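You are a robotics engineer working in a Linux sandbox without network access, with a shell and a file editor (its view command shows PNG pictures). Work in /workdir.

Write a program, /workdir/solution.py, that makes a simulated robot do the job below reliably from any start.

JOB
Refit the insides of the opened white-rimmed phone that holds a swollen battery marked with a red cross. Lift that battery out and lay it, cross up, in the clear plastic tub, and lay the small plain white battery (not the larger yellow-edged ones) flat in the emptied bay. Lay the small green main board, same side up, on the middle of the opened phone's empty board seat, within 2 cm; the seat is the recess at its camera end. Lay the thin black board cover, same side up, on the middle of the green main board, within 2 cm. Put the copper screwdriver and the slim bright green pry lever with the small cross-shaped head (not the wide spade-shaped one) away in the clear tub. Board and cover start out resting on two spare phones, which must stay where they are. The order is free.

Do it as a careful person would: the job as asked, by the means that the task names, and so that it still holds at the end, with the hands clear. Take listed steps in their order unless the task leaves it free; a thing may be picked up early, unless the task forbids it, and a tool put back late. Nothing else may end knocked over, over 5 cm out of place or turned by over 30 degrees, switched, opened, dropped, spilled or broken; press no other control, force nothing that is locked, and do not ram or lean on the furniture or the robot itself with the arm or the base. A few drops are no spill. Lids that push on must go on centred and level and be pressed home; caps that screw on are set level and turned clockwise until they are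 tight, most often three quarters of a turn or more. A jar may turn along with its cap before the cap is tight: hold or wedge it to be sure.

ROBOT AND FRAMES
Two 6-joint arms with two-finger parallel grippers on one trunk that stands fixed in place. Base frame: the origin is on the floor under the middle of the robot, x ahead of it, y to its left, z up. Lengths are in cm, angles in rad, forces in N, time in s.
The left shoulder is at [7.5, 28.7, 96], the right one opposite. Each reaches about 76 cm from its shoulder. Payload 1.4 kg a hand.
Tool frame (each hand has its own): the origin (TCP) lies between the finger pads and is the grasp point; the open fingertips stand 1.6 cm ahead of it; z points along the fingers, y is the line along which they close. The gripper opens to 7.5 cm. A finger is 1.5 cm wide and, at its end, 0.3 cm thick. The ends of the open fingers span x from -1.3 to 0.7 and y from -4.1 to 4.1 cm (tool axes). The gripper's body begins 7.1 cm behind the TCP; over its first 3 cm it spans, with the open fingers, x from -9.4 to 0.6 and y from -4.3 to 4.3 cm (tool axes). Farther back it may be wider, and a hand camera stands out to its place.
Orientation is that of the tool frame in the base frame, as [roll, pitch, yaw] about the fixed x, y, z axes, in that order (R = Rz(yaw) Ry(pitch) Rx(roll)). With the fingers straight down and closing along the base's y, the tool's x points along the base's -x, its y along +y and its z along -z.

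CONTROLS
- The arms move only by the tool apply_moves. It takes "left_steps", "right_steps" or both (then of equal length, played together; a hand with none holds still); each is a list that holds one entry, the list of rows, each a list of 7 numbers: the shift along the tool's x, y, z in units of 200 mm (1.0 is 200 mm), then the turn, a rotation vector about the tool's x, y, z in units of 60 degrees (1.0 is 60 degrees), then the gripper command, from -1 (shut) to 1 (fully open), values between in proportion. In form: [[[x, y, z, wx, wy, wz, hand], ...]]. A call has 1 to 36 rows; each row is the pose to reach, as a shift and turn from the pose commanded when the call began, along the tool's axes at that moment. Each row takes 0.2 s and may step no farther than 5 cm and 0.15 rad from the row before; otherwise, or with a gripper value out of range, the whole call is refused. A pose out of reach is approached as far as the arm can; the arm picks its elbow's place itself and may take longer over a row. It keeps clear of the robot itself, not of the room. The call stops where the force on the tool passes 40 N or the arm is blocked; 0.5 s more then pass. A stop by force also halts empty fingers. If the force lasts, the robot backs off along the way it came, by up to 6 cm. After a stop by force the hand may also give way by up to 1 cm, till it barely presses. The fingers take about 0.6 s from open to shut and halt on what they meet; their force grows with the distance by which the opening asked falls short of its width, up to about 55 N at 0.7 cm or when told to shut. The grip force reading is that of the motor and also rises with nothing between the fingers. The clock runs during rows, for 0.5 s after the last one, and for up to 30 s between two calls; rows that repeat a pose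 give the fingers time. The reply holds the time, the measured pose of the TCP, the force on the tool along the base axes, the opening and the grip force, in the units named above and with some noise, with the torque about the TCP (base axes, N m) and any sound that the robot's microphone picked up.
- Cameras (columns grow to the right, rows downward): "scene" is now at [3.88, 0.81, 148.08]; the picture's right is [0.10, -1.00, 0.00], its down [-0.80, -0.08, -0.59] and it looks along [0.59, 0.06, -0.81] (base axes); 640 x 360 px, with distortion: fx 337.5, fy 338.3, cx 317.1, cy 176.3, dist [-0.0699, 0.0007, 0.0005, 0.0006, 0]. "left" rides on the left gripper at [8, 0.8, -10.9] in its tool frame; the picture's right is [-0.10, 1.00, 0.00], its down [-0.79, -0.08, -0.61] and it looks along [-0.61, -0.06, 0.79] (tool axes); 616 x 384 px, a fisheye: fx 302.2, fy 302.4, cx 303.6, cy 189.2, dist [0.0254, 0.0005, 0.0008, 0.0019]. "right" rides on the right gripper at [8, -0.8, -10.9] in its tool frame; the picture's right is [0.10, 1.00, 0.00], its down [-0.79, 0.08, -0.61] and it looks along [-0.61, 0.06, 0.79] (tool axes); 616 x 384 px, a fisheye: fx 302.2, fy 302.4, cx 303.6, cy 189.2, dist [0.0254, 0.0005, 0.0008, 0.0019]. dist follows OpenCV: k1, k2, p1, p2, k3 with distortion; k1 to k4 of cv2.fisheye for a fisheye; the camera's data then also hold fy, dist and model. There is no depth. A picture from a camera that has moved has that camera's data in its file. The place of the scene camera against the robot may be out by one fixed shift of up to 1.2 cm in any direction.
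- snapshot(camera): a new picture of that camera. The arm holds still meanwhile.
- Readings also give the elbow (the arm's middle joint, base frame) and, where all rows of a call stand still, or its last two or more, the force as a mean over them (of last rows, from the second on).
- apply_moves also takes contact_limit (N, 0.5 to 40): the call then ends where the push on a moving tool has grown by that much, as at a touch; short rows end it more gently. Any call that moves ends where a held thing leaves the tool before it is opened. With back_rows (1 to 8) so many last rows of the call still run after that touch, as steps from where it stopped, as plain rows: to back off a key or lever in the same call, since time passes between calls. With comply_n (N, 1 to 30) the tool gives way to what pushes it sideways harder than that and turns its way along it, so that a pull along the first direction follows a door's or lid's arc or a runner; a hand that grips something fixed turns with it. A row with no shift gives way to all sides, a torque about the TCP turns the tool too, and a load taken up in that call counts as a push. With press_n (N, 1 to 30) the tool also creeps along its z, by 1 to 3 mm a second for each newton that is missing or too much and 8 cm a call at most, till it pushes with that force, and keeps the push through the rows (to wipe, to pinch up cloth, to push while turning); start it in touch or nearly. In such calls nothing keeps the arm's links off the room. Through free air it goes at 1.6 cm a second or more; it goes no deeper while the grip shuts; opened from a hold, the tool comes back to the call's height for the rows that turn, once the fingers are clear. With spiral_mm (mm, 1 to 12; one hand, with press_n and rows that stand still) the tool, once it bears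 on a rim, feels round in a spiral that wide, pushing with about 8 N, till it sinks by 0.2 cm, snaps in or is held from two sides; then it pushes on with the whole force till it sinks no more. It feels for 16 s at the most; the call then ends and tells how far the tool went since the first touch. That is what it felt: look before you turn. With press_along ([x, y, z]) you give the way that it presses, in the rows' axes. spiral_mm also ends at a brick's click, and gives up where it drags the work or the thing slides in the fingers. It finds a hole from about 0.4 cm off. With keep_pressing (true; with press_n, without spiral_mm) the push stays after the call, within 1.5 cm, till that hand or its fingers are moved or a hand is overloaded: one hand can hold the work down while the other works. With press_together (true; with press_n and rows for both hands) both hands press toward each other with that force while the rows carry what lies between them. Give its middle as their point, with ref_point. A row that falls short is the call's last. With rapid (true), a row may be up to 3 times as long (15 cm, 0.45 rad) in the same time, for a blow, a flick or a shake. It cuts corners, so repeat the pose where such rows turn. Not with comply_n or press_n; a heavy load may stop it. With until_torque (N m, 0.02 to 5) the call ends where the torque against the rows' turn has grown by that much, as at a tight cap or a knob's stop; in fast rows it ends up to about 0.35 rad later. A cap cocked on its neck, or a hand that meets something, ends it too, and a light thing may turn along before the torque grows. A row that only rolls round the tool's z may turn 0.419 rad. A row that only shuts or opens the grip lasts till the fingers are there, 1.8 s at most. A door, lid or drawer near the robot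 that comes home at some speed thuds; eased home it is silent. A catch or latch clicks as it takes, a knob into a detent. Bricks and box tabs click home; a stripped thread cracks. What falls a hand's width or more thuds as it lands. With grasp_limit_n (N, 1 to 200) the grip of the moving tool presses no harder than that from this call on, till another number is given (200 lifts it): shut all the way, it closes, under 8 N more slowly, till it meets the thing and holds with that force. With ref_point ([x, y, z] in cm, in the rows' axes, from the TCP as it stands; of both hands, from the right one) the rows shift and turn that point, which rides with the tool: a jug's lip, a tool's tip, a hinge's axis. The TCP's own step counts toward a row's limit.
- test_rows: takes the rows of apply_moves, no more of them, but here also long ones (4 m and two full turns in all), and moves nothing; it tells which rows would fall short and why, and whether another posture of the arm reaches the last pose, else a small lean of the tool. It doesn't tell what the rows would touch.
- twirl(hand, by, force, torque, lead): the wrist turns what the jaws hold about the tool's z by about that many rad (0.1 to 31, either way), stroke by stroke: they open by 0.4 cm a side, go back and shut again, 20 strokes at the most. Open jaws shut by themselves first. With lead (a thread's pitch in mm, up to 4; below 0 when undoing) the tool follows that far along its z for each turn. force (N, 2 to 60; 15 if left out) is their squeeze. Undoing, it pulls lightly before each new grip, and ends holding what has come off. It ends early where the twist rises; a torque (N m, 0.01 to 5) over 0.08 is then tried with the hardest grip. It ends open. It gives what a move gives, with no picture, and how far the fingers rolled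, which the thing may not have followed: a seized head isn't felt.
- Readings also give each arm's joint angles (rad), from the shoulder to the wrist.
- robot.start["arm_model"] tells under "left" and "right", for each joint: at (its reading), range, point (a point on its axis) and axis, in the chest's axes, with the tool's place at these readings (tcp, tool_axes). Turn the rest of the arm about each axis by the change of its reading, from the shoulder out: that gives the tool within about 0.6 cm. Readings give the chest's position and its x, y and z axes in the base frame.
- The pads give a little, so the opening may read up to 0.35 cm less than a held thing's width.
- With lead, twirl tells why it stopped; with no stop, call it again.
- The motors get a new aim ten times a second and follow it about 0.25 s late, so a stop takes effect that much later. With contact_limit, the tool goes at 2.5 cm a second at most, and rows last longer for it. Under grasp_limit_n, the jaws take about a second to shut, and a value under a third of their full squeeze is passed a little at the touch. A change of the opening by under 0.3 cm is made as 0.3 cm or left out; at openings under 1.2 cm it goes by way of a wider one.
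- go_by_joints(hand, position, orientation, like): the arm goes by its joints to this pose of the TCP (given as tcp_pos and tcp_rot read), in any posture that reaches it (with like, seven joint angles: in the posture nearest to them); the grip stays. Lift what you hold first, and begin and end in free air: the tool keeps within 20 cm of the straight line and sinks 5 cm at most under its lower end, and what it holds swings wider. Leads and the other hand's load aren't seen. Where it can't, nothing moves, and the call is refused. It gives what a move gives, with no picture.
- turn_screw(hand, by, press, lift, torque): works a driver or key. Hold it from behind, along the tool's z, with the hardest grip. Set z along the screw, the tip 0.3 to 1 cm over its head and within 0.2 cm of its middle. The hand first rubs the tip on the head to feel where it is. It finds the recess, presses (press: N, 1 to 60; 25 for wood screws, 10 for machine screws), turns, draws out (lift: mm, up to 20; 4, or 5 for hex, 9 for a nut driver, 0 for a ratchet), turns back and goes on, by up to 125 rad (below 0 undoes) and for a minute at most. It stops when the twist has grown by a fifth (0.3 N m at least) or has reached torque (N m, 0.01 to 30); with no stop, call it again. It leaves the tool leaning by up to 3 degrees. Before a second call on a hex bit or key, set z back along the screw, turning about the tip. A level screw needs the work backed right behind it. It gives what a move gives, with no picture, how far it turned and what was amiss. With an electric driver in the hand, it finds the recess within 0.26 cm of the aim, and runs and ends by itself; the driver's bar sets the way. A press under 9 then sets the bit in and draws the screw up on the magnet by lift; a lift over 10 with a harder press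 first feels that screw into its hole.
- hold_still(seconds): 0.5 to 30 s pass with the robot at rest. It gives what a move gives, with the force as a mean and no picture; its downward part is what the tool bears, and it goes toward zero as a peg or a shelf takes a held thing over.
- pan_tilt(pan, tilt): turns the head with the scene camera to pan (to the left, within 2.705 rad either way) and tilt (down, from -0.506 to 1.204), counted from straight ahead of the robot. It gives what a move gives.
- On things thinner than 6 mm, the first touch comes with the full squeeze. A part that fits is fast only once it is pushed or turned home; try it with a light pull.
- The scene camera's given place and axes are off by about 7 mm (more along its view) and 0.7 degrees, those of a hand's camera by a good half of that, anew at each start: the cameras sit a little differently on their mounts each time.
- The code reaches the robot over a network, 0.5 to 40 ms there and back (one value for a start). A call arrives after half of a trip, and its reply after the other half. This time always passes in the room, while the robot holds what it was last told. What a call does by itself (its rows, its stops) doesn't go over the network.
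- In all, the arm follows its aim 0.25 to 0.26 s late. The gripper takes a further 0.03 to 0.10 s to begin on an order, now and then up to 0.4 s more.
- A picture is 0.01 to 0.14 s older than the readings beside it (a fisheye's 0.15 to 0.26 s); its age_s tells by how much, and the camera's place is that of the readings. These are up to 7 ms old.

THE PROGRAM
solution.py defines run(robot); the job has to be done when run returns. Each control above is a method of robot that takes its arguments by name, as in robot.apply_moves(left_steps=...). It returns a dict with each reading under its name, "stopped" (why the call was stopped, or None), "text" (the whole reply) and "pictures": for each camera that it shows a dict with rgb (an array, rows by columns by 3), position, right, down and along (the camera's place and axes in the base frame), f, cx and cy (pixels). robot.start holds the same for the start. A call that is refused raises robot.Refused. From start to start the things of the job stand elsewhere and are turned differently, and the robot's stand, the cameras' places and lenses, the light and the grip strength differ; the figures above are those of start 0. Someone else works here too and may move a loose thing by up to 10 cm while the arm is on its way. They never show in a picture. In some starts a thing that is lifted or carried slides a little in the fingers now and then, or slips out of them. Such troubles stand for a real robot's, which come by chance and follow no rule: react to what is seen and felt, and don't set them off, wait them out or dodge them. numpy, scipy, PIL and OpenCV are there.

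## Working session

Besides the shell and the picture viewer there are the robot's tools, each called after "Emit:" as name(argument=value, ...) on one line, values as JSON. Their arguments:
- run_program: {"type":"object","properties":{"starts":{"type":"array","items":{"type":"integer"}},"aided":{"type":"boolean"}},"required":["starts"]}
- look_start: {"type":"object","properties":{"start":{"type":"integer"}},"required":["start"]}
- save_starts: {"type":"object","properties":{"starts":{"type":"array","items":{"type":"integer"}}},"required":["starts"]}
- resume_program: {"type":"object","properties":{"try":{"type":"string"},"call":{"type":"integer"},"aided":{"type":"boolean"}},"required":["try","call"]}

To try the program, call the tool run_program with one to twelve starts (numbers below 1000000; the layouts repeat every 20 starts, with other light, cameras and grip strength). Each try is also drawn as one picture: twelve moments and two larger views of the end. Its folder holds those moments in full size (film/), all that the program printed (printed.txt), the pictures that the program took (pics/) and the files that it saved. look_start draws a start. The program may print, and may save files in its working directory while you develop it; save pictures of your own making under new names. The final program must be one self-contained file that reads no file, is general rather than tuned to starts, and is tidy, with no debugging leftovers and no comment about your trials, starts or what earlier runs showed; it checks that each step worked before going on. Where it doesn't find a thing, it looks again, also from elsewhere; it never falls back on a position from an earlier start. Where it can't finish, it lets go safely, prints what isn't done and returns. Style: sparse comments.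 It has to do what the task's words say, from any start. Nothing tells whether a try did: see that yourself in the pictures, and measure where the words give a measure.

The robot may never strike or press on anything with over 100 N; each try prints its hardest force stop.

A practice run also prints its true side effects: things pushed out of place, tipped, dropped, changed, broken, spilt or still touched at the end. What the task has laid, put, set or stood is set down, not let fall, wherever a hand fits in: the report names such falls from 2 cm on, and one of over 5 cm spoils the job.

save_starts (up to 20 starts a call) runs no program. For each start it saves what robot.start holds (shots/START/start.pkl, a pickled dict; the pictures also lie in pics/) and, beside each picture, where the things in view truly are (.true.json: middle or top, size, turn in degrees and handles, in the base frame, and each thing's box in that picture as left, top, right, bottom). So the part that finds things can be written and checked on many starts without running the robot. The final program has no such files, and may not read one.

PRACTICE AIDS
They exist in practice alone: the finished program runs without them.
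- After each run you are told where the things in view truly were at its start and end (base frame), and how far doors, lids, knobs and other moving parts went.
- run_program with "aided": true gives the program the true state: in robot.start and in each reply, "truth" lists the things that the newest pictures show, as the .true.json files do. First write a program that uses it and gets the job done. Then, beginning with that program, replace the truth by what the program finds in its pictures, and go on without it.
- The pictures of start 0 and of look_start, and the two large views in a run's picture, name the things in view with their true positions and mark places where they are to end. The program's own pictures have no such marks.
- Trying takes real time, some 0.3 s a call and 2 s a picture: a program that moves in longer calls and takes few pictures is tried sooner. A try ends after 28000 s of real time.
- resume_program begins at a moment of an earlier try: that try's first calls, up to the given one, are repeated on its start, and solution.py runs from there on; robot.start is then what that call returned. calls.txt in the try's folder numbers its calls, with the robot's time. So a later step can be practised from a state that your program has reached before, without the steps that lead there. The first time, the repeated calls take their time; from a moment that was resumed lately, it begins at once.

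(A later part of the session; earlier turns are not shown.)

```bash
cd /workdir; sed -n 45,158p runs/013_start16/out.txt | grep -v ' view ' | cut -c1-220 | head -120
```

```text
[38]     flat/slid 0.44 0.44 [ 0.05  0.05 -0.08  2.38 -0.36  1.02]
[38]     see swollen battery held score 0.44 seen 0.88 [ 52.76 -18.72  77.69] yaw 0.43 tilt 0.2 true [51.4, -19.0, 78.1] [77.6, 78.5]
[38]     see tub near score 0.37 seen 0.34 [ 51.41 -18.73  76.  ] yaw 0.26 tilt 0.0 true [51.0, -19.1, 78.0] [76.0, 80.0]
[38]    touch [-1.35 -0.01  0.01 -0.09 -0.18 -0.17] tip [ 52.34 -18.67  77.89]
[41]     flat/slid 0.39 0.39 [ 0.06  0.04 -0.1   2.31 -0.16  0.91]
[41]     see swollen battery held score 0.39 seen 0.88 [ 51.43 -18.95  78.6 ] yaw 0.18 tilt 0.28 true [50.1, -19.2, 79.0] [78.5, 79.4]
[41]     see tub near score 0.49 seen 0.4 [ 52.73 -18.76  76.  ] yaw 0.8 tilt 0.0 true [51.0, -19.1, 78.0] [76.0, 80.0]
[41]    hover [ 1.3   0.18  0.39 -0.05 -0.27  0.62]
[43]     flat/slid 0.4 0.39 [ 0.08  0.05 -0.13  2.34 -0.43  0.92]
[43]     see swollen battery held score 0.4 seen 0.88 [ 52.77 -18.71  78.92] yaw 1.02 tilt 0.17 true [51.4, -19.0, 79.3] [78.9, 79.7]
[43]     see tub near score 0.43 seen 0.35 [ 53.   -18.76  76.  ] yaw 0.94 tilt 0.0 true [51.0, -19.1, 78.0] [76.0, 80.0]
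[43]    hover [ 0.22 -0.05  0.08 -0.06  0.16 -0.08]
[44]     lower 0.4 [-0.08  0.04  0.03 -0.07  0.1  -0.09]
[45]     lower 1.0 [-0.05 -0.1   0.13 -0.06  0.15 -0.21]
[46]     flat/slid 0.41 0.42 [ 0.05  0.05 -0.07  2.49 -0.32  1.15]
[46]     see swollen battery held score 0.41 seen 0.88 [ 52.98 -18.67  77.66] yaw 0.88 tilt 0.11 true [51.6, -18.9, 78.1] [77.6, 78.5]
[46]     see tub near score 0.35 seen 0.34 [ 52.83 -18.74  76.  ] yaw 0.76 tilt 0.0 true [51.0, -19.1, 78.0] [76.0, 80.0]
[46]    touch [-0.15 -0.06  0.05 -0.02  0.1  -0.12] tip [ 52.54 -18.63  77.85]
[51]     see tub near score 0.52 seen 0.48 [ 52.73 -18.77  76.  ] yaw 1.0 tilt 0.0 true [51.0, -19.1, 78.0] [76.0, 80.0]
[51]     see swollen battery near score 0.66 seen 1.0 [ 52.98 -18.63  77.71] yaw 1.34 tilt 0.0 true [51.5, -18.9, 78.1] [77.7, 78.5]
[51] ===== screwdriver
[51]   plan screwdriver right 0.44 lean -0.0 width 0.75 tub [ 0.   -3.9   1.85] 0.0
[53]     see screwdriver near score 0.63 seen 0.99 [41.81 -9.71 76.26] yaw -0.48 tilt 0.0 true [40.6, -10.0, 76.5] [75.7, 77.4]
[55]     see screwdriver near score 0.62 seen 0.99 [41.69 -9.74 77.1 ] yaw -0.78 tilt 0.0 true [40.6, -10.0, 76.5] [75.7, 77.4]
[55]    hover [-0.42 -0.09  0.79  0.08  0.25 -0.16]
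[57]     see screwdriver near score 0.65 seen 1.0 [41.63 -9.68 77.2 ] yaw -0.64 tilt 0.0 true [40.6, -10.0, 76.5] [75.7, 77.4]
[57]    hover [ 0.22  0.13  0.58  0.46 -0.52  0.1 ]
[58]     lower 0.4 [ 0.1   0.11  0.41  0.18 -0.51 -0.01]
[59]     lower 1.0 [ 0.03  0.03  1.16  0.12  0.02 -0.04]
[60]     lower 1.6 [-0.1  -0.03  1.39 -0.23  0.32  0.06]
[61]     see screwdriver near score 0.33 seen 0.99 [41.54 -9.7  77.4 ] yaw -1.06 tilt 0.0 true [40.6, -10.0, 76.5] [75.7, 77.4]
[61]    touch [-0.44 -0.22  1.38 -0.51  0.77 -0.46] tip [40.89 -9.46 76.02]
[64]    gripped 0.02
[64] TROUBLE screwdriver the fingers missed the screwdriver
[68]     see screwdriver near score 0.6 seen 0.99 [41.82 -9.77 76.24] yaw -1.42 tilt 0.0 true [40.6, -10.1, 76.6] [75.7, 77.4]
[68]   plan screwdriver right 1.44 lean -0.0 width 0.75 tub [ 0.   -3.9   1.85] 0.0
[70]     see screwdriver near score 0.61 seen 0.99 [41.81 -9.77 76.26] yaw -1.39 tilt 0.0 true [40.6, -10.1, 76.6] [75.7, 77.4]
[72]     see screwdriver near score 0.5 seen 1.0 [41.74 -9.79 76.46] yaw -1.71 tilt 0.0 true [40.6, -10.1, 76.6] [75.7, 77.4]
[72]    hover [-0.05 -0.12  0.37 -0.01 -0.15 -0.19]
[73]     lower 0.4 [ 0.   -0.07  0.33 -0.01 -0.02  0.1 ]
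[74]     lower 1.0 [ 0.01 -0.    0.43 -0.01 -0.08  0.22]
[75]     lower 1.6 [ 0.01 -0.03  0.52 -0.02 -0.09 -0.07]
[76]     see screwdriver near score 0.39 seen 0.99 [41.6  -9.76 77.16] yaw -1.18 tilt 0.0 true [40.6, -10.1, 76.6] [75.7, 77.4]
[76]    touch [-0.2  -0.05  1.13 -0.11 -0.03  0.55] tip [40.7  -9.7  76.03]
[82]    gripped 0.02
[82] TROUBLE screwdriver the fingers missed the screwdriver
[86]     see screwdriver near score 0.6 seen 0.99 [41.83 -9.83 76.15] yaw -1.03 tilt 0.0 true [40.6, -10.2, 76.5] [75.7, 77.4]
[86]   plan screwdriver right 2.44 lean -0.0 width 0.75 tub [ 0.   -3.9   1.85] 0.0
[88]     see screwdriver near score 0.64 seen 0.99 [41.81 -9.82 76.24] yaw -1.13 tilt 0.0 true [40.6, -10.2, 76.5] [75.7, 77.4]
[90]     see screwdriver near score 0.57 seen 0.99 [41.63 -9.86 77.17] yaw -1.02 tilt 0.0 true [40.6, -10.2, 76.5] [75.7, 77.4]
[90]    hover [-0.26 -0.07  1.08  0.08  0.03  0.34]
[92]     see screwdriver near score 0.63 seen 1.0 [41.61 -9.84 77.21] yaw -0.87 tilt 0.0 true [40.6, -10.2, 76.5] [75.7, 77.4]
[92]    hover [ 0.01  0.08  0.44  0.06 -0.24 -0.07]
[93]     lower 0.4 [-0.05 -0.03  0.45  0.17 -0.06 -0.14]
[94]     lower 1.0 [-0.09  0.05  1.   -0.06 -0.11  0.33]
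[95]     lower 1.6 [ 0.11  0.01  1.29  0.28 -0.35 -0.07]
[96]     see screwdriver near score 0.32 seen 0.98 [41.46 -9.85 77.64] yaw -1.01 tilt 0.0 true [40.6, -10.2, 76.5] [75.7, 77.4]
[96]    touch [-0.12  0.03  1.59  0.21 -0.24 -0.11] tip [40.49 -9.86 76.05]
[100]    gripped 0.0
[100] TROUBLE screwdriver the fingers missed the screwdriver
[104]     see screwdriver near score 0.64 seen 0.99 [41.82 -9.85 76.21] yaw -0.85 tilt 0.0 true [40.6, -10.2, 76.5] [75.7, 77.4]
[104]   plan screwdriver right 3.44 lean -0.0 width 0.75 tub [ 0.   -3.9   1.85] 0.0
[106]     see screwdriver near score 0.64 seen 0.99 [41.8  -9.84 76.24] yaw -1.07 tilt 0.0 true [40.6, -10.2, 76.5] [75.7, 77.4]
[108]     see screwdriver near score 0.56 seen 0.99 [41.64 -9.83 77.14] yaw -0.88 tilt 0.0 true [40.6, -10.2, 76.5] [75.7, 77.4]
[108]    hover [-0.16  0.1   1.01  0.24 -0.08  0.15]
[110]     see screwdriver near score 0.63 seen 1.0 [41.62 -9.85 77.21] yaw -0.83 tilt 0.0 true [40.6, -10.2, 76.5] [75.7, 77.4]
[110]    hover [-0.09  0.12  0.23  0.14  0.    0.36]
[111]     lower 0.4 [-0.08  0.03  0.24 -0.   -0.01  0.02]
[112]     lower 1.0 [-0.12 -0.08  0.89 -0.12  0.11  0.01]
[113]     lower 1.6 [-0.12 -0.06  1.25 -0.01 -0.01  0.07]
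[114]     see screwdriver near score 0.21 seen 0.99 [41.58 -9.8  77.22] yaw -0.74 tilt 0.0 true [40.6, -10.2, 76.5] [75.7, 77.4]
[114]     see screwdriver wide score 0.18 seen 0.99 [41.5  -9.82 77.62] yaw -0.7 tilt 0.0 true [40.6, -10.2, 76.5] [75.7, 77.4]
[114]    touch [-0.26 -0.02  1.19  0.    0.06  0.22] tip [40.74 -9.77 76.02]
[118]    gripped 0.0
[118] TROUBLE screwdriver the fingers missed the screwdriver
[122]     see screwdriver near score 0.58 seen 0.99 [41.81 -9.72 76.22] yaw -1.58 tilt 0.0 true [40.6, -10.1, 76.5] [75.7, 77.4]
[122]   plan screwdriver right 4.44 lean -0.0 width 0.75 tub [ 0.   -3.9   1.85] 0.0
[124]     see screwdriver near score 0.65 seen 0.99 [41.81 -9.76 76.24] yaw -1.33 tilt 0.0 true [40.6, -10.1, 76.5] [75.7, 77.4]
[126]     see screwdriver near score 0.54 seen 0.99 [41.76 -9.72 76.47] yaw -1.65 tilt 0.0 true [40.6, -10.1, 76.5] [75.7, 77.4]
[126]    hover [-0.25  0.08  0.24  0.24  0.19 -0.13]
[127]     lower 0.4 [-0.04 -0.01  0.3   0.01  0.19 -0.14]
[128]     lower 1.0 [-0.02  0.02  0.47  0.12  0.08 -0.14]
[129]     lower 1.6 [-0.07  0.07  0.52  0.12  0.08  0.04]
[130]     see screwdriver near score 0.38 seen 0.99 [41.6  -9.72 77.01] yaw -2.01 tilt 0.0 true [40.6, -10.1, 76.5] [75.7, 77.4]
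[130]    touch [-0.23  0.05  1.01  0.13  0.07 -0.43] tip [40.73 -9.73 76.01]
[134]    gripped 0.67
[136]    lifted 0.67 -0.23
```

```bash
cd /workdir/dev; cat src/10_geometry.py src/40_arm.py
```

```text
"""Refit an opened phone: swap its battery, lay in board and cover, stow two tools.

Lengths are in cm, angles in rad, forces in N.
"""
from collections import Counter, namedtuple
from contextlib import suppress
from dataclasses import dataclass, replace
from itertools import product

import cv2
import numpy as np
from scipy.spatial.transform import Rotation

TABLE = 76.0
UP = np.array([0.0, 0.0, 1.0])
SIDE = {"left": 1, "right": -1}
TOOLS = ("screwdriver", "pry lever")
PLATES = ("swollen battery", "white battery", "main board", "board cover")
FULL_GAP = 7.5
# Midway between the two fingertip corners that face the hand camera (tool frame).
TIP = np.array([0.6, 0.0, 1.6])
# Tolerances of a hand's pose, in the order of miss().
FINE = np.array([0.07, 0.07, 0.15, 0.012, 0.02, 0.01])
CENTRED = np.array([0.3, 0.1, 0.3, 0.007, 0.02, 0.025])
ROUGH = np.array([0.3, 0.3, 0.4, 0.02, 0.03, 0.04])


class Failed(Exception):
    """A step did not work."""


class Unreachable(Failed):
    def __init__(self, name):
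        super().__init__(f"no hand can take the {name} to its place")


class Lost(Failed):
    def __init__(self, name):
        super().__init__(f"the {name} is not where it was")
        self.thing = name


# ---------------------------------------------------------------- geometry

def rotation(vector):
    return cv2.Rodrigues(np.asarray(vector, float))[0]


def rotvec(matrix):
    return Rotation.from_matrix(matrix).as_rotvec()


def wrap(angle, period=2 * np.pi):
    return (angle + period / 2) % period - period / 2


def norm(vectors):
    return np.linalg.norm(vectors, axis=-1)


def squared(axes):
    """The rotation matrix nearest to these three axes."""
    u, _, v = np.linalg.svd(np.array(axes, float).T)
    return u @ v


class Frame:
    """A rigid pose."""

    def __init__(self, p=(0, 0, 0), R=None):
        self.p = np.array(p, float)
        self.R = np.eye(3) if R is None else R

    def __matmul__(self, other):
        return Frame(self(other.p), self.R @ other.R)

    def __call__(self, points):
        return np.asarray(points, float) @ self.R.T + self.p

    def inverse(self):
        return Frame(-self.p @ self.R, self.R.T)

    def shifted(self, shift):
        return Frame(self.p + shift, self.R)

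    def nudged(self, step):
        return Frame(self.p + step[:3], rotation(step[3:]) @ self.R)

    def step_to(self, other):
        return np.r_[other.p - self.p, rotvec(other.R @ self.R.T)]

    @property
    def yaw(self):
        return np.arctan2(self.R[1, 0] - self.R[0, 1], self.R[0, 0] + self.R[1, 1])

    @property
    def tilt(self):
        return np.arccos(np.clip(self.R[2, 2], -1, 1))


def lying(x, y, z, yaw=0.0):
    return Frame((x, y, z), rotation(UP * yaw))


def pointing(p, yaw, lean):
    """The hand with its fingers down, leaning away from its camera."""
    return Frame(p, rotation(UP * yaw) @ rotation((0, -lean, 0)) @ np.diag([-1.0, 1.0, -1.0]))


def tip_height(hand):
    return hand([TIP, TIP * (-1, 1, 1)])[:, 2].min()


def miss(hand, goal):
    """The fingertips' step to their goal, along and about the heading, the closing line and the vertical."""
    across = goal.R[:, 1] * (1, 1, 0)
    step = [goal(TIP) - hand(TIP), hand.step_to(goal)[3:]]
    return (step @ squared([np.cross(across, UP), across, UP])).ravel()


# ---------------------------------------------------------------- the arms

def twists(axes, arms):
    return np.vstack([np.cross(axes, arms).T, axes.T])


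class Chain:
    """The kinematics of one arm."""

    ELBOW, STRAIGHT = 2, 0.3

    def __init__(self, model, chest):
        used = norm(np.array(model["axis"])) > 0.5
        self.home, limits, points, axes = (np.array(model[k])[used] for k in ("at", "range", "point", "axis"))
        self.low, self.high = limits.T
        self.points, self.axes = chest(points), axes / norm(axes)[:, None] @ chest.R.T
        self.tool = chest @ Frame(model["tcp"], squared(model["tool_axes"]))

    def forward(self, q):
        """The tool's pose, the joints' axes and a point on each."""
        R, p, axes, points = np.eye(3), np.zeros(3), [], []
        for axis, point, angle in zip(self.axes, self.points, q - self.home):
            axes.append(R @ axis)
            points.append(R @ point + p)
            R = R @ rotation(axis * angle)
            p = points[-1] - R @ point
        return Frame(p, R) @ self.tool, np.array(axes), np.array(points)

    def solve(self, pose, q=None):
        q = self.home if q is None else q
        scale = np.array([1, 1, 1, 20, 20, 20])
        for _ in range(20):
            tool, axes, points = self.forward(q)
            error = tool.step_to(pose) * scale
            if norm(error) < 0.004:
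                return q
            J = twists(axes, tool.p - points) * scale[:, None]
            step = np.linalg.solve(J.T @ J + 0.1 * norm(error) * np.eye(6), J.T @ error)
            q = np.clip(q + step * min(1, 0.6 / abs(step).max()), self.low - 0.1, self.high + 0.1)
            q[self.ELBOW] = max(q[self.ELBOW], self.STRAIGHT)
        return None

    def room(self, q):
        """How far these joint angles are from the arm's limits."""
        if q is None:
            return -1.0
        return min((q - self.low).min(), (self.high - q).min(), 0.3 * (q[self.ELBOW] - self.STRAIGHT))


class Drift:
    """A Kalman filter for the step from where the motors put a hand camera to where it truly is."""

    JOINTS = [0.025] * 6
    TABLE_MAP = [0.8, 0.8, 0.5, 0.005, 0.005, 0.015]
    WANDER = np.array([0.25, 0.25, 0.25, 0.008, 0.008, 0.008])
    PLAY = np.array([0.06, 0.06, 0.06, 0.002, 0.002, 0.002])

    def __init__(self, chain):
        self.chain, self.q = chain, chain.home
        self.state = np.zeros(18)
        self.doubt = np.diag(np.r_[self.JOINTS, self.TABLE_MAP, self.WANDER] ** 2)

    def terms(self, q, camera):
        _, axes, points = self.chain.forward(q)
        H = np.c_[twists(axes, camera.p - points), np.eye(6, 3), twists(np.eye(3), camera.p - UP * TABLE), np.eye(6)]
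        return H, np.r_[np.ones(12), np.full(6, np.exp(-norm(q - self.q)))]

    def apply(self, q, camera):
        H, keep = self.terms(q, camera)
        return camera.nudged(H @ (keep * self.state))

    def advance(self, q, camera):
        """Moves on to these joint angles and gives the covariance of the camera's pose."""
        H, keep = self.terms(q, camera)
        self.q, self.state, self.doubt = q, keep * self.state, self.doubt * np.outer(keep, keep)
        self.doubt[12:, 12:] += np.diag((1 - keep[-1] ** 2) * self.WANDER ** 2 + self.PLAY ** 2)
        return H @ self.doubt @ H.T

    def learn(self, camera, view):
        H, _ = self.terms(self.q, camera)
        surprise = camera.step_to(view.pose) - H @ self.state
        self.state += self.doubt @ H.T @ np.linalg.solve(H @ self.doubt @ H.T, surprise)
        self.doubt = np.linalg.inv(np.linalg.inv(self.doubt) + H.T @ view.certainty @ H)


class Arm:
    """One arm. Its methods take and give true poses of the tool."""

    # How far friction lets each joint trail its command.
    SLACK = np.array([3, 10, 2.5, 2, 4.5, 4.5]) * 1e-3

    def __init__(self, robot, side):
        self.robot, self.side = robot, side
        start = robot.start
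        self.chain = Chain(start["arm_model"][side], Frame(start["chest position"], squared(start["chest axes"])))
        self.drift = Drift(self.chain)
        self.q = self.chain.home
        self.note(start)
        self.command, self.opening, self.load = self.q, FULL_GAP, None
        # After a stop the commanded pose is unknown (adrift) until the arm is parked.
        self.parked, self.adrift = False, True
        self.mount = self.reading.inverse() @ View(start["pictures"][side]).given

    def note(self, reply):
        turn = Rotation.from_euler("xyz", reply[self.side + "_tcp_rot"]).as_matrix()
        self.reading = Frame(reply[self.side + "_tcp_pos"], turn)
        self.gap = reply[self.side + "_finger_gap"]
        q = self.chain.solve(self.reading, self.q)
        self.q = self.q if q is None else q

    def true_pose(self, q):
        return self.drift.apply(q, self.chain.forward(q)[0] @ self.mount) @ self.mount.inverse()

    @property
    def pose(self):
        return self.true_pose(self.q)

    def joints_for(self, pose, q=None):
        """The joint readings at which the tool truly has this pose, or None."""
        if q is None:
            q = self.chain.solve(pose.shifted(0.08 * (self.chain.points[0] - pose.p)))
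        for _ in range(3):
            if q is not None:
                q = self.chain.solve(pose.nudged(self.true_pose(q).step_to(self.chain.forward(q)[0])), q)
        return q

    def reaches(self, pose, room):
        return self.chain.room(self.joints_for(pose)) > room

    def eased(self, pose):
        """The pose, leaning outward about the fingertips or drawn in as far as the reach demands."""
        tip = pose(TIP)
        outward = (tip - self.chain.points[0]) * (1, 1, 0)
        outward /= norm(outward)
        for k in range(30):
            if self.reaches(pose, 0.05):
                return pose
            if k < 20 and -pose.R[2, 2] > np.cos(0.85):
                R = rotation(0.04 * np.cross(outward, UP)) @ pose.R
                pose = Frame(tip - R @ TIP, R)
            else:
                pose = pose.shifted(-outward)
        raise Failed(f"the {self.side} arm cannot reach {tip.round()}")

    def send(self, commands, **options):
        for first in range(0, len(commands), 36):
            part, origin = commands[first:first + 36], self.chain.forward(self.command)[0].inverse()
            steps = [origin @ self.chain.forward(q)[0] for q in part]
            grip = 2 * self.opening / FULL_GAP - 1
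            rows = [np.r_[step.p / 20, rotvec(step.R) * 3 / np.pi, grip].tolist() for step in steps]
            reply = self.robot.apply_moves(**{self.side + "_steps": [rows]}, **options)
            self.note(reply)
            self.command, self.parked = part[-1], False
            if reply["stopped"] or "out of reach" in reply["text"] or abs(self.q - self.command).max() > 0.2:
                self.command, self.adrift = self.q, True
                if "left the tool" in reply["text"]:
                    self.load = None
                raise Failed(f"the {self.side} arm stopped short: {reply['stopped']}")

    def path_to(self, poses, pace):
        """Joint angles row by row, with the tool on the straight way from pose to pose."""
        path = [self.q]
        for pose in poses:
            start, goal = path[-1], self.joints_for(pose)
            if self.chain.room(goal) < 0.02:
                raise Failed(f"the {self.side} arm cannot reach {pose.p.round()}")
            a, b = (self.chain.forward(q)[0].p for q in (start, goal))
            rows = int(max(1.5 * norm(b - a) / pace, norm(goal - start) / 0.085)) + 1
            for t in np.arange(1, rows + 1) / rows:
                t = 0.5 * t + 0.5 * t * t * (3 - 2 * t)
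                q = start + t * (goal - start)
                tool = self.chain.forward(q)[0]
                for share in (1, 0.5, 0):
                    straight = self.chain.solve(tool.shifted((a + t * (b - a) - tool.p) * (share, share, 1)), q)
                    if self.chain.room(straight) > 0.02:
                        q = straight
                        break
                path.append(q)
        return path[1:]

    def trailing(self, lag, step):
        return np.clip(lag - 3 * step, -self.SLACK, self.SLACK)

    def go(self, *poses, pace=4.0, rest=0):
        """Runs through these poses, leading each joint by what friction holds it back."""
        q, lag, commands = self.q, self.q - self.command, []
        for goal in self.path_to(poses, pace):
            q, lag = goal, self.trailing(lag, goal - q)
            commands.append(q - lag)
        self.send(commands + commands[-1:] * rest)

    def is_at(self, pose, within):
        return (abs(miss(self.pose, pose)) < within).all()

    def settle(self, pose, within):
        """Goes to a pose and corrects until each coordinate is within its tolerance."""
        if not self.is_at(pose, ROUGH):
            self.go(pose, pace=1.5, rest=3)
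        goal, sag = self.path_to([pose], np.inf)[-1], 0.0
        for k in range(10):
            if self.is_at(pose, within):
                break
            sag += (goal - self.q) / (k + 3)
            self.send([goal + sag - self.trailing(self.q + sag - self.command, goal - self.q)] * 4)

    def rise(self, height, pace=2.0, rest=0):
        self.go(self.eased(self.pose.shifted(UP * height)), pace=pace, rest=rest)

    def lower(self, goal, beyond, push=0.6):
        """Goes down over the goal until the hand stays behind its command by push."""
        for depth in np.arange(0.4, beyond + push + 0.6, 0.6):
            before = self.pose.p[2]
            self.go(goal.shifted(-UP * depth), pace=0.35, rest=2)
            trace("    lower", depth, miss(self.pose, goal) * DEG)
            if before - self.pose.p[2] < 0.15 and self.pose.p[2] > goal.p[2] - depth + push:
                break

    def set_fingers(self, opening, rows=3, **options):
        self.opening = float(np.clip(opening, 0, FULL_GAP))
        self.send([self.command] * rows, **options)

    def grip(self, force):
        for _ in range(4):
            before = self.gap
            self.set_fingers(0, grasp_limit_n=force)
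            if before - self.gap < 0.06:
                break

    def release(self, by):
        self.load = None
        for _ in range(4):
            self.set_fingers(self.gap + by)
            if self.gap > self.opening - 0.22:
                break
            # Fingers that spread against the walls of a recess would lift it along.
            trace("   WEDGED", self.gap, self.opening)
            self.set_fingers(self.gap)
            self.rise(0.35, pace=0.3)

    def park(self):
        if not self.parked:
            if self.pose(TIP)[2] < TABLE + 9:
                self.rise(TABLE + 10 - self.pose(TIP)[2], pace=4.0)
            sign = SIDE[self.side]
            pose = pointing((22, 44 * sign, 100), 0.3 * sign, 0)
            turn = Rotation.from_matrix(pose.R).as_euler("xyz")
            self.note(self.robot.go_by_joints(hand=self.side, position=pose.p.tolist(), orientation=turn.tolist()))
            self.command, self.parked, self.adrift = self.chain.solve(pose), True, False

    def picture(self):
        view = View(self.robot.snapshot(camera=self.side)["pictures"][self.side])
        view.q, view.gap = self.q, self.gap
        return view
```

```bash
cd /workdir/dev; cat src/30_shapes.py
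```

```text
# ---------------------------------------------------------------- recognising things

LIGHT, RED, YELLOW, BRIGHT, COPPERY = range(5)
CHANNELS = np.array([[0, 0.4, 0.6], [1, -1, 0], [0, 1, -1], [0.6, 0.3, 0.1]], np.float32)
WHITE, GREY, GREEN, COPPER, NO_COPPER, DULL = range(6)


def ramp(x, low, high):
    return np.clip((x - low) / (high - low), 0, 1)


def copper(rgb):
    r, g, b = np.moveaxis(rgb, -1, 0)
    warmth = (g - b) / (abs(r - b) + 8)
    return ramp(warmth, 0.03, 0.22) * ramp(warmth, 0.64, 0.46) * ramp((r - b) / (r + 20), 0.12, 0.35)


def colour_classes(rgb):
    """How well each pixel fits each of the colours, from -1 to 1."""
    r, g, b = np.moveaxis(rgb, -1, 0)
    top, low = np.maximum(np.maximum(r, g), b), np.minimum(np.minimum(r, g), b)
    saturation, coppery = (top - low) / (top + 20), copper(rgb)
    return 2 * np.stack([
        ramp(saturation, 0.34, 0.2) * ramp(low, 50, 100),
        ramp(saturation, 0.4, 0.24) * ramp(top, 20, 45),
        ramp((g - np.maximum(r, b)) / (g + 20), 0.1, 0.28),
        coppery, 1 - coppery,
        ramp((np.maximum(r, g) - b) / (top + 30), 0.4, 0.22)], -1) - 1


def box(x0, x1, y0, y1):
    return [(x0, y0), (x1, y0), (x1, y1), (x0, y1), (x0, y0)]


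def ring(x, y, radius, corners=8):
    turns = np.linspace(0, 2 * np.pi, corners + 1)
    return list(zip(x + radius * np.cos(turns), y + radius * np.sin(turns)))


def rounded(length, width, radius):
    path = [(sx * (length / 2 - radius) + radius * np.cos(a), sy * (width / 2 - radius) + radius * np.sin(a))
            for k, (sx, sy) in enumerate(((1, 1), (-1, 1), (-1, -1), (1, -1)))
            for a in (k + np.linspace(0, 1, 4)) * np.pi / 2]
    return path + path[:1]


def edge(path, z, channel, sign=1, foot=None, step=0.4, half=0.0):
    """Points of an edge whose channel is higher (sign 1) or lower on the path's left.

    Where the camera sees the wall under the edge, the edge shows at the height foot.
    """
    rows = []
    for a, b in zip(np.array(path[:-1], float), np.array(path[1:], float)):
        count = max(1, round(norm(b - a) / step))
        out = np.array([b[1] - a[1], a[0] - b[0]]) / norm(b - a)
        for t in (np.arange(count) + 0.5) / count:
            rows.append([*(a + t * (b - a)), z, z if foot is None else foot, *out, channel, sign, half])
    return rows


def stroke(path, z, channel, width, sign=1, step=0.5):
    return [row for way in (path, path[::-1]) for row in edge(way, z, channel, sign, None, step, width / 2)]


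def spots(points, z, colour):
    return [[x, y, z, colour] for x, y in points]


def lattice(xs, ys):
    return [(x, y) for x in xs for y in ys]


class Shape:
    """The look of a thing, with the origin in the middle of its underside."""

    def __init__(self, size, edges, colours=(), period=2 * np.pi, slack=0.1):
        self.size, self.period, self.slack = np.array(size), period, slack
        edges, colours = np.array(edges), np.array(colours).reshape(-1, 4)
        self.points, self.foot, self.half = edges[:, :3], edges[:, 3], edges[:, 8]
        self.out = np.c_[edges[:, 4:6], np.zeros(len(edges))]
        self.channel, self.sign = edges[:, 6].astype(int), edges[:, 7]
        self.spots, self.colour = colours[:, :3], colours[:, 3].astype(int)

    def edges(self, pose, camera, finest):
        """Edge points and their outward directions; thin strokes are widened to finest."""
        points, out = pose(self.points), self.out @ pose.R.T
        wall = ((camera.p - points) * out).sum(1) > 0
        points += np.outer(wall * (self.foot - self.points[:, 2]), pose.R[:, 2])
        return points + out * np.where(self.half > 0, np.maximum(self.half, finest), 0)[:, None], out

    def solid(self, pose, margin=0.0):
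        x, y = self.size[:2] / 2 + margin
        return pose([(a, b, z) for a in (-x, x) for b in (-y, y) for z in (0, self.size[2])])


def battery_edges(top, white_from):
    y, band = 2.89, 2.77
    return (edge([(band, -1.8), (band, y), (white_from, y)], top, LIGHT)
            + edge([(white_from, -y), (band, -y)], top, LIGHT)
            + stroke([(band + 0.21, -1.8), (band + 0.21, y)], top, YELLOW, 0.42, step=0.6))


AROUND_CROSS = [(-2.2, 0), (1.2, 0), (-0.4, 1.7), (-0.4, -1.7)] + lattice((-1.2, 0.4, 2.0), (-2.4, 2.4))
ON_CROSS = [(-0.4 + t, s * t) for t in (-1.3, -0.9, -0.5, 0, 0.5, 0.9, 1.3) for s in (-1, 1)]
SHIELDS = [(-2.19, 0.31, -1.94, 0.27), (0.63, 2.55, -2.05, -0.25), (-0.17, 1.64, 0.69, 2.07)]
LEVER_SIDE = [(4.9, 0), (4.4, 0.4), (4.15, 1.0), (3.5, 0.85), (3.3, 0.35), (-4.9, 0.35)]

PHONE_RIM = np.roll(rounded(14.8, 7.5, 1.05)[:-1], 8, axis=0)
EMPTY_SEAT = lattice((2.6, 3.8, 5, 6.2), (-2, 0, 2))
BAY = Frame((-1.87, -0.12, 0.35))
BAY_PLAY = 0.27
SEAT = Frame((4.42, 0, 0.32))
TUB_FILL = 1.7

SHAPES = {
    "loaded phone": Shape(
        (14.8, 7.5, 1.2),
        stroke(PHONE_RIM * (0.985, 0.97), 0.7, LIGHT, 0.25, step=0.8) + edge(PHONE_RIM, 0.7, RED, -1, foot=0.2)
        + edge([(-4.8, 2.7), (-4.8, -2.9)], 0.8, BRIGHT) + edge([(1.4, -2.9), (1.4, 2.7)], 0.8, BRIGHT),
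        spots(EMPTY_SEAT, 0.5, DULL) + spots(AROUND_CROSS + BAY.p[:2], 1.0, WHITE)),
    "phone": Shape(
        (14.8, 7.5, 0.75),
        edge(PHONE_RIM, 0.72, LIGHT, foot=0.15, step=0.5)
        + edge(box(-6.86, -5.76, 0.72, 2.24), 0.68, LIGHT, step=0.3)
        + edge([(-5.3, 3.5), (-5.3, 3.07), (-0.5, 3.07)], 0.72, LIGHT, step=0.3)
        + [row for y in (-3.05, -0.2, 3.05) for row in edge(ring(-6.47, y, 0.19, 6), 0.72, LIGHT)]
        + [row for x, y in lattice((2.05, 4.35, 6.62), (-3.05, 3.05))
           for row in edge(ring(x, y, 0.3, 6), 0.58, BRIGHT)],
        spots(lattice((-6.5, -3, 0, 3, 6), (-2.2, 0, 2.2)), 0.7, DULL)),
    "tub": Shape(
        (17.4, 12.4, 4.0), stroke(rounded(17.0, 12.0, 1.9), 3.95, LIGHT, 0.5, step=0.8), period=np.pi, slack=0.17),
    "spare phone": Shape(
        (11.5, 6.0, 1.0), edge(rounded(11.4, 6.0, 0.7), 1.0, RED, -1, foot=0.5, step=0.5),
        spots(lattice((-5, -3, -1, 1, 3, 5), (-2.3, 0, 2.3)), 1.0, DULL), period=np.pi),
    "swollen battery": Shape(
        (6.5, 5.8, 0.8),
        battery_edges(0.44, -2.8) + edge([(-2.8, 2.9), (-2.8, -2.9)], 0.44, RED)
        + stroke([(-2.05, -1.65), (1.25, 1.65)], 0.8, RED, 0.25, step=0.3)
        + stroke([(-2.05, 1.65), (1.25, -1.65)], 0.8, RED, 0.25, step=0.3),
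        spots(AROUND_CROSS, 0.7, WHITE)),
    "white battery": Shape(
        (6.5, 5.8, 0.4),
        battery_edges(0.4, -3.21) + edge([(-3.21, 2.9), (-3.21, -2.9)], 0.4, LIGHT),
        spots(AROUND_CROSS + ON_CROSS, 0.4, WHITE)),
    "main board": Shape(
        (5.4, 5.0, 0.2),
        edge(box(-2.7, 2.7, -2.5, 2.5), 0.1, RED, -1, foot=0.0, step=0.6)
        + [row for shield in SHIELDS for row in edge(box(*shield), 0.19, BRIGHT, foot=0.12, step=0.3)],
        spots([((x0 + x1) / 2 + a, (y0 + y1) / 2 + b) for x0, x1, y0, y1 in SHIELDS
               for a, b in lattice((-0.5, 0, 0.5), (-0.35, 0.35))], 0.2, GREY)
        + spots(lattice((-2.2, 0, 2.2), (-2, 0, 2)), 0.1, DULL)),
    "board cover": Shape(
        (5.4, 6.9, 0.15),
        edge(ring(0, 0, 0.88, 6), 0.13, LIGHT, step=0.22)
        + edge([(2.4, 3.45), (-2.4, 3.45)], 0.1, LIGHT, -1, foot=0.0, step=0.6)
        + edge([(-2.4, -3.45), (2.4, -3.45)], 0.1, LIGHT, -1, foot=0.0, step=0.6)
        + stroke([(-1.55, -1.18), (1.28, -1.18), (1.28, 1.18), (-1.55, 1.18)], 0.12, LIGHT, 0.08, step=1.0)
        + stroke([(0.4, 2.6), (-1.55, 2.6), (-1.55, -2.6), (0.7, -2.6)], 0.12, LIGHT, 0.08, step=1.0)
        + stroke([(2.2, -1.7), (2.2, -0.3)], 0.15, LIGHT, 0.58, step=0.35)
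        + edge(box(-2.47, -2.13, 0.9, 1.3), 0.15, LIGHT, step=0.2)
        + edge(box(0.55, 1.27, 1.95, 2.36), 0.15, LIGHT, step=0.3)
        + edge(ring(1.92, 1.78, 0.46), 0.15, LIGHT),
        spots(lattice((-2, -0.7, 0.7, 2), (-3, -1.6, 1.6, 3)), 0.1, DULL)),
    "screwdriver": Shape(
        (11.5, 0.75, 0.75),
        stroke([(-5.6, 0), (1.0, 0)], 0.37, COPPERY, 0.7, step=0.35)
        + stroke([(1.5, 0), (3.3, 0)], 0.3, LIGHT, 0.58) + stroke([(3.9, 0), (5.3, 0)], 0.25, LIGHT, 0.3)
        + edge([(-5.75, 0.3), (-5.75, -0.3)], 0.45, COPPERY, step=0.12)
        + edge([(1.2, -0.25), (1.2, 0.25)], 0.5, COPPERY, step=0.1),
        spots(lattice(np.linspace(-5.4, 0.7, 16), (-0.18, 0.18)), 0.4, COPPER)
        + spots(lattice(np.linspace(-5.4, 0.7, 6), (-0.75, 0.75)) + lattice((-7.5, -7, -6.5, 2, 3, 4, 5), (0,)),
                0.4, NO_COPPER)
        + spots(lattice(np.linspace(1.6, 4.2, 12), (0,)), 0.3, GREY), slack=0.2),
    "pry lever": Shape(
        (9.8, 1.9, 0.5),
        edge(LEVER_SIDE + [(x, -y) for x, y in LEVER_SIDE[::-1]], 0.3, RED, -1, foot=0.05),
        spots(lattice(np.linspace(-4.5, 4.4, 20), (0,)) + lattice((3.7, 4.0), (-0.55, 0.55)), 0.3, GREEN)),
}


def gradients(rgb):
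    """The gradient of each channel as a complex number of nearly unit length."""
    rgb = blur(rgb, 0.9)
    values = np.dstack([rgb @ CHANNELS.T, 0.3 * blur(copper(rgb), 0.9)])
    values[..., [LIGHT, BRIGHT]] = np.log(values[..., [LIGHT, BRIGHT]] + 15)
    values[..., [RED, YELLOW]] *= 3 / (rgb.sum(-1, keepdims=True) + 60)
    gx, gy = np.gradient(values, axis=(0, 1))
    slope = gx + 1j * gy
    return slope / np.hypot(abs(slope), 0.025)


def candidates(view, shape, low, high, z, yaws, count):
    """The best poses of a shape that lies flat at height z with its middle between low and high."""
    middle = np.r_[(np.asarray(low) + high) / 2, z]
    cell = float(np.clip(1.0 * norm(middle - view.pose.p) / view.focal[0], 0.11, 0.22))
    radius = norm(shape.size[:2]) / 2
    if yaws is None:
        yaws = (0, shape.period)
    level = z + np.median(shape.points[:, 2])
    border = int(radius / cell) + 14
    grid = plane_grid(low - border * cell, high + (border + 1) * cell, cell, level)
    pixels = view.project(grid)
    rgb, shown = sample(blur(view.rgb, 0.7) if view.fisheye else view.rgb, pixels), view.shows(pixels)
    slope = gradients(rgb)
    classes = np.moveaxis(colour_classes(rgb) * shown[..., None], -1, 0).astype(np.float32, order="C")
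    ways = np.exp(2j * np.pi * np.arange(24) / 24).astype(np.complex64)
    maps = {}
    for channel in set(shape.channel):
        for k, way in enumerate(ways):
            along = (-slope[..., channel] / way).real * shown
            maps[channel, k] = (along * abs(along)).astype(np.float32)
    rows, cols = np.array(shown.shape) - 2 * border
    ray = middle - view.pose.p

    def cells(points):
        flat = points[:, :2] + np.outer(level - points[:, 2], ray[:2] / ray[2]) - middle[:2]
        return np.clip(np.round(flat / cell).astype(int) + border, 0, 2 * border)

    found = []
    for yaw in np.arange(yaws[0], yaws[1] + 1e-6, min(1.6 * cell / radius, 0.12)):
        pose = lying(*middle, yaw)
        points, out = shape.edges(pose, view.pose, 1.2 * cell)
        turn = np.round(np.arctan2(out[:, 1] * shape.sign, out[:, 0] * shape.sign) * 12 / np.pi).astype(int) % 24
        layers = [maps[key] for key in zip(shape.channel, turn)] + [classes[c] for c in shape.colour]
        total = np.zeros((rows, cols), np.float32)
        for layer, (i, j) in zip(layers, cells(np.vstack([points, pose(shape.spots)])).tolist()):
            total += layer[i:i + rows, j:j + cols]
        for _ in range(2):
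            i, j = np.unravel_index(total.argmax(), total.shape)
            found.append((total[i, j], lying(*grid[i + border, j + border, :2], z, yaw)))
            total[max(i - 15, 0):i + 15, max(j - 15, 0):j + 15] = -1e3
    kept = []
    for _, pose in sorted(found, key=lambda item: -item[0]):
        if all(norm(pose.p - k.p) > 1.0 or abs(wrap(pose.yaw - k.yaw, shape.period)) > 0.4 for k in kept):
            kept.append(pose)
            if len(kept) == count:
                break
    return kept


def edge_offsets(view, pixels, across, channel, sign, reach):
    """Distance in pixels from each point to the nearest fitting edge along across, and its strength."""
    steps = np.arange(-reach - 1.5, reach + 1.6, 0.5)
    along = across[:, ::-1] * (1, -1)
    line = pixels[:, None] + steps[:, None] * across[:, None]
    rgb = sum(sample(view.rgb, line + k * along[:, None]) for k in (-1, 0, 1)) / 3
    index = np.arange(len(pixels))
    values = np.dstack([rgb @ CHANNELS.T / (rgb.mean((1, 2), keepdims=True) + 25), 0.3 * copper(rgb)])
    values = values[index, :, channel] * sign[:, None]
    response = (values[:, :-4] + values[:, 1:-3] - values[:, 3:-1] - values[:, 4:]) / 2
    steps = steps[2:-2]
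    best = 1 + (response * (1 - 0.5 * (steps / (reach + 1)) ** 2))[:, 1:-1].argmax(1)
    a, b, c = (response[index, best + k] for k in (-1, 0, 1))
    peak = (b >= a) & (b >= c) & (b > 0)
    offset = steps[best] + peak * 0.25 * (c - a) / np.maximum(2 * b - a - c, 1e-6)
    return offset, peak * b ** 2 / (b ** 2 + 0.08 ** 2)


def stiffness(pose, leeway):
    axes = np.kron(np.eye(2), pose.R) / leeway
    return axes @ axes.T


def pixel_rates(view, camera, points, across, centre):
    """How far points move along across in the picture as they shift and turn about a centre."""
    moves = [np.broadcast_to(axis, points.shape) for axis in np.eye(3)]
    moves += [np.cross(axis, points - centre) for axis in np.eye(3)]
    shifts = view.project(points + 1e-3 * np.array(moves), camera) - view.project(points, camera)
    return 1e3 * (shifts * across).sum(-1).T


class Sighting:
    """A shape fitted to one picture; leeway is how far it may stray along and about its own axes."""

    FLAT = (1, 1, 1e-4, 1e-5, 1e-5, 0.3)
    LEVEL = (1, 1, 0.5, 1e-5, 1e-5, 0.3)
    LOOSE = (1, 1, 0.5, 0.1, 0.1, 0.3)

    def __init__(self, view, shape, pose, leeway=FLAT):
        self.view, self.shape, self.pose = view, shape, pose
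        prior = stiffness(pose, leeway)
        pixel = norm(pose.p - view.pose.p) / view.focal[0]
        for reach in (max(0.3 / pixel, 2), max(0.2 / pixel, 2), 2.5, 2, 2):
            points, across, offset, strength, shown = self.measure(pixel, reach)
            J = pixel_rates(view, view.pose, points, across, self.pose.p)
            step = np.zeros(6)
            for scale in (reach, 0.5 * reach, 0.35 * reach):
                weight = strength * shown / (1 + ((offset - J @ step) / scale) ** 2) ** 2 / 0.7 ** 2
                self.certainty = (J.T * weight) @ J
                step = np.linalg.solve(self.certainty + prior, (J.T * weight) @ offset + prior @ self.pose.step_to(pose))
            self.pose = self.pose.nudged(step)
        slack = max(shape.slack / pixel, 1.5)
        _, _, offset, strength, shown = self.measure(pixel, slack + 0.5)
        pixels = view.project(self.pose(np.vstack([shape.spots, [0, 0, 0]])))
        tones = colour_classes(sample(view.rgb, pixels))[np.arange(len(shape.colour)), shape.colour]
        self.marks = np.r_[strength * np.exp(-(offset / slack) ** 2), (tones + 1) / 2]
        self.shown = np.r_[shown, view.shows(pixels)[:-1]]
        self.seen = self.shown.mean()
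        # The edges and each of the colours have to fit; what is hidden counts as doubtful.
        kinds, weight = np.r_[np.full(len(offset), -1), shape.colour], np.where(self.shown, 1, 0.1)
        marks = np.where(self.shown, self.marks, 0.5 * (kinds >= 0))
        self.score = np.prod([np.average(marks[kinds == kind], weights=weight[kinds == kind]) for kind in set(kinds)])

    def measure(self, pixel, reach):
        points, out = self.shape.edges(self.pose, self.view.pose, pixel)
        pixels = self.view.project(points)
        along = self.view.project(points + 0.01 * np.cross(self.pose.R[:, 2], out)) - pixels
        across = along[:, ::-1] * (1, -1) / (norm(along)[:, None] + 1e-12)
        across *= np.sign(((self.view.project(points + 0.01 * out) - pixels) * across).sum(1))[:, None]
        offset, strength = edge_offsets(self.view, pixels, across, self.shape.channel, self.shape.sign, reach)
        return points, across, offset, strength, self.view.shows(pixels)


def search(view, shape, low, high, z, yaws=None, leeway=Sighting.FLAT):
    """Sightings of a shape with its middle between low and high, best first."""
    sight = 1.3 * (view.pose.p[2] - TABLE) + 14
    low, high = (np.clip(corner, view.pose.p[:2] - sight, view.pose.p[:2] + sight) for corner in (low, high))
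    poses = candidates(view, shape, low, high, z, yaws, 3 if norm(high - low) < 10 else 8)
    return sorted((Sighting(view, shape, pose, leeway) for pose in poses), key=lambda s: -s.score)


FINGER_OUTLINE = np.array([(0.65, 2.28, -4.85), (0.65, 1.75, -3.59), (0.63, 0.75, -1.18), (0.61, 0.27, 1.6),
                           (0.53, 0.03, 1.62), (-0.61, 0.01, 1.5), (-2.17, 0.04, -0.35), (-4.72, 0.22, -3.14)])


def finger_edges(gap):
    points, ways = [], []
    for sign in (1, -1):
        corners = (FINGER_OUTLINE + (0, gap / 2, 0)) * (1, sign, 1)
        for a, b, count in zip(corners, corners[1:], (3, 6, 8, 2, 5, 6, 5)):
            points += [a + (k + 0.8) / (count + 0.6) * (b - a) for k in range(count)]
            ways += [sign * (b - a)] * count
    return np.array(points), np.array(ways)


def fit_mount(views, given):
    """The pose of a hand camera in its tool frame, from the outline of the fingers."""
    mount, prior = given, stiffness(given, (0.3, 0.3, 0.6, 0.005, 0.005, 0.005))
    for reach in (20, 14, 10, 6, 4, 2, 2):
        rows = []
        for view in views:
            points, ways = finger_edges(view.gap)
            pixels = view.project(points, mount)
            along = view.project(points + 0.01 * ways, mount) - pixels
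            across = along[:, ::-1] * (-1, 1) / norm(along)[:, None]
            found = edge_offsets(view, pixels, across, np.full(len(points), BRIGHT), -np.ones(len(points)), reach)
            rows.append(np.column_stack([*found, -pixel_rates(view, mount, points, across, mount.p)]))
        rows, step = np.vstack(rows), np.zeros(6)
        offset, strength, J = rows[:, 0], rows[:, 1], rows[:, 2:]
        for scale in (reach, 0.5 * reach, 0.25 * reach):
            weight = 8 * strength ** 2 / (1 + ((offset - J @ step) / scale) ** 2)
            step = np.linalg.solve((J.T * weight) @ J + prior, (J.T * weight) @ offset + prior @ mount.step_to(given))
        mount = mount.nudged(step)
    return mount


def gripper_solids(gap):
    """The fingers and the gripper's body as convex solids in the tool frame."""
    finger = np.array([(0.6, 0, 1.6), (0.6, 0.3, 1.6), (-0.8, 0, 1.6), (0.6, 2.7, -5), (0.6, 3, -7.2),
                       (0.6, 0, -7.2), (-8, 0, -6)]) + (0, gap / 2, 0)
    body = [(x, y, z) for x in (0.6, -8) for y in (-7, -3, 0, 3, 7) for z in (-5.9, -11)]
    return [finger, finger * (1, -1, 1), np.array(body)]
```

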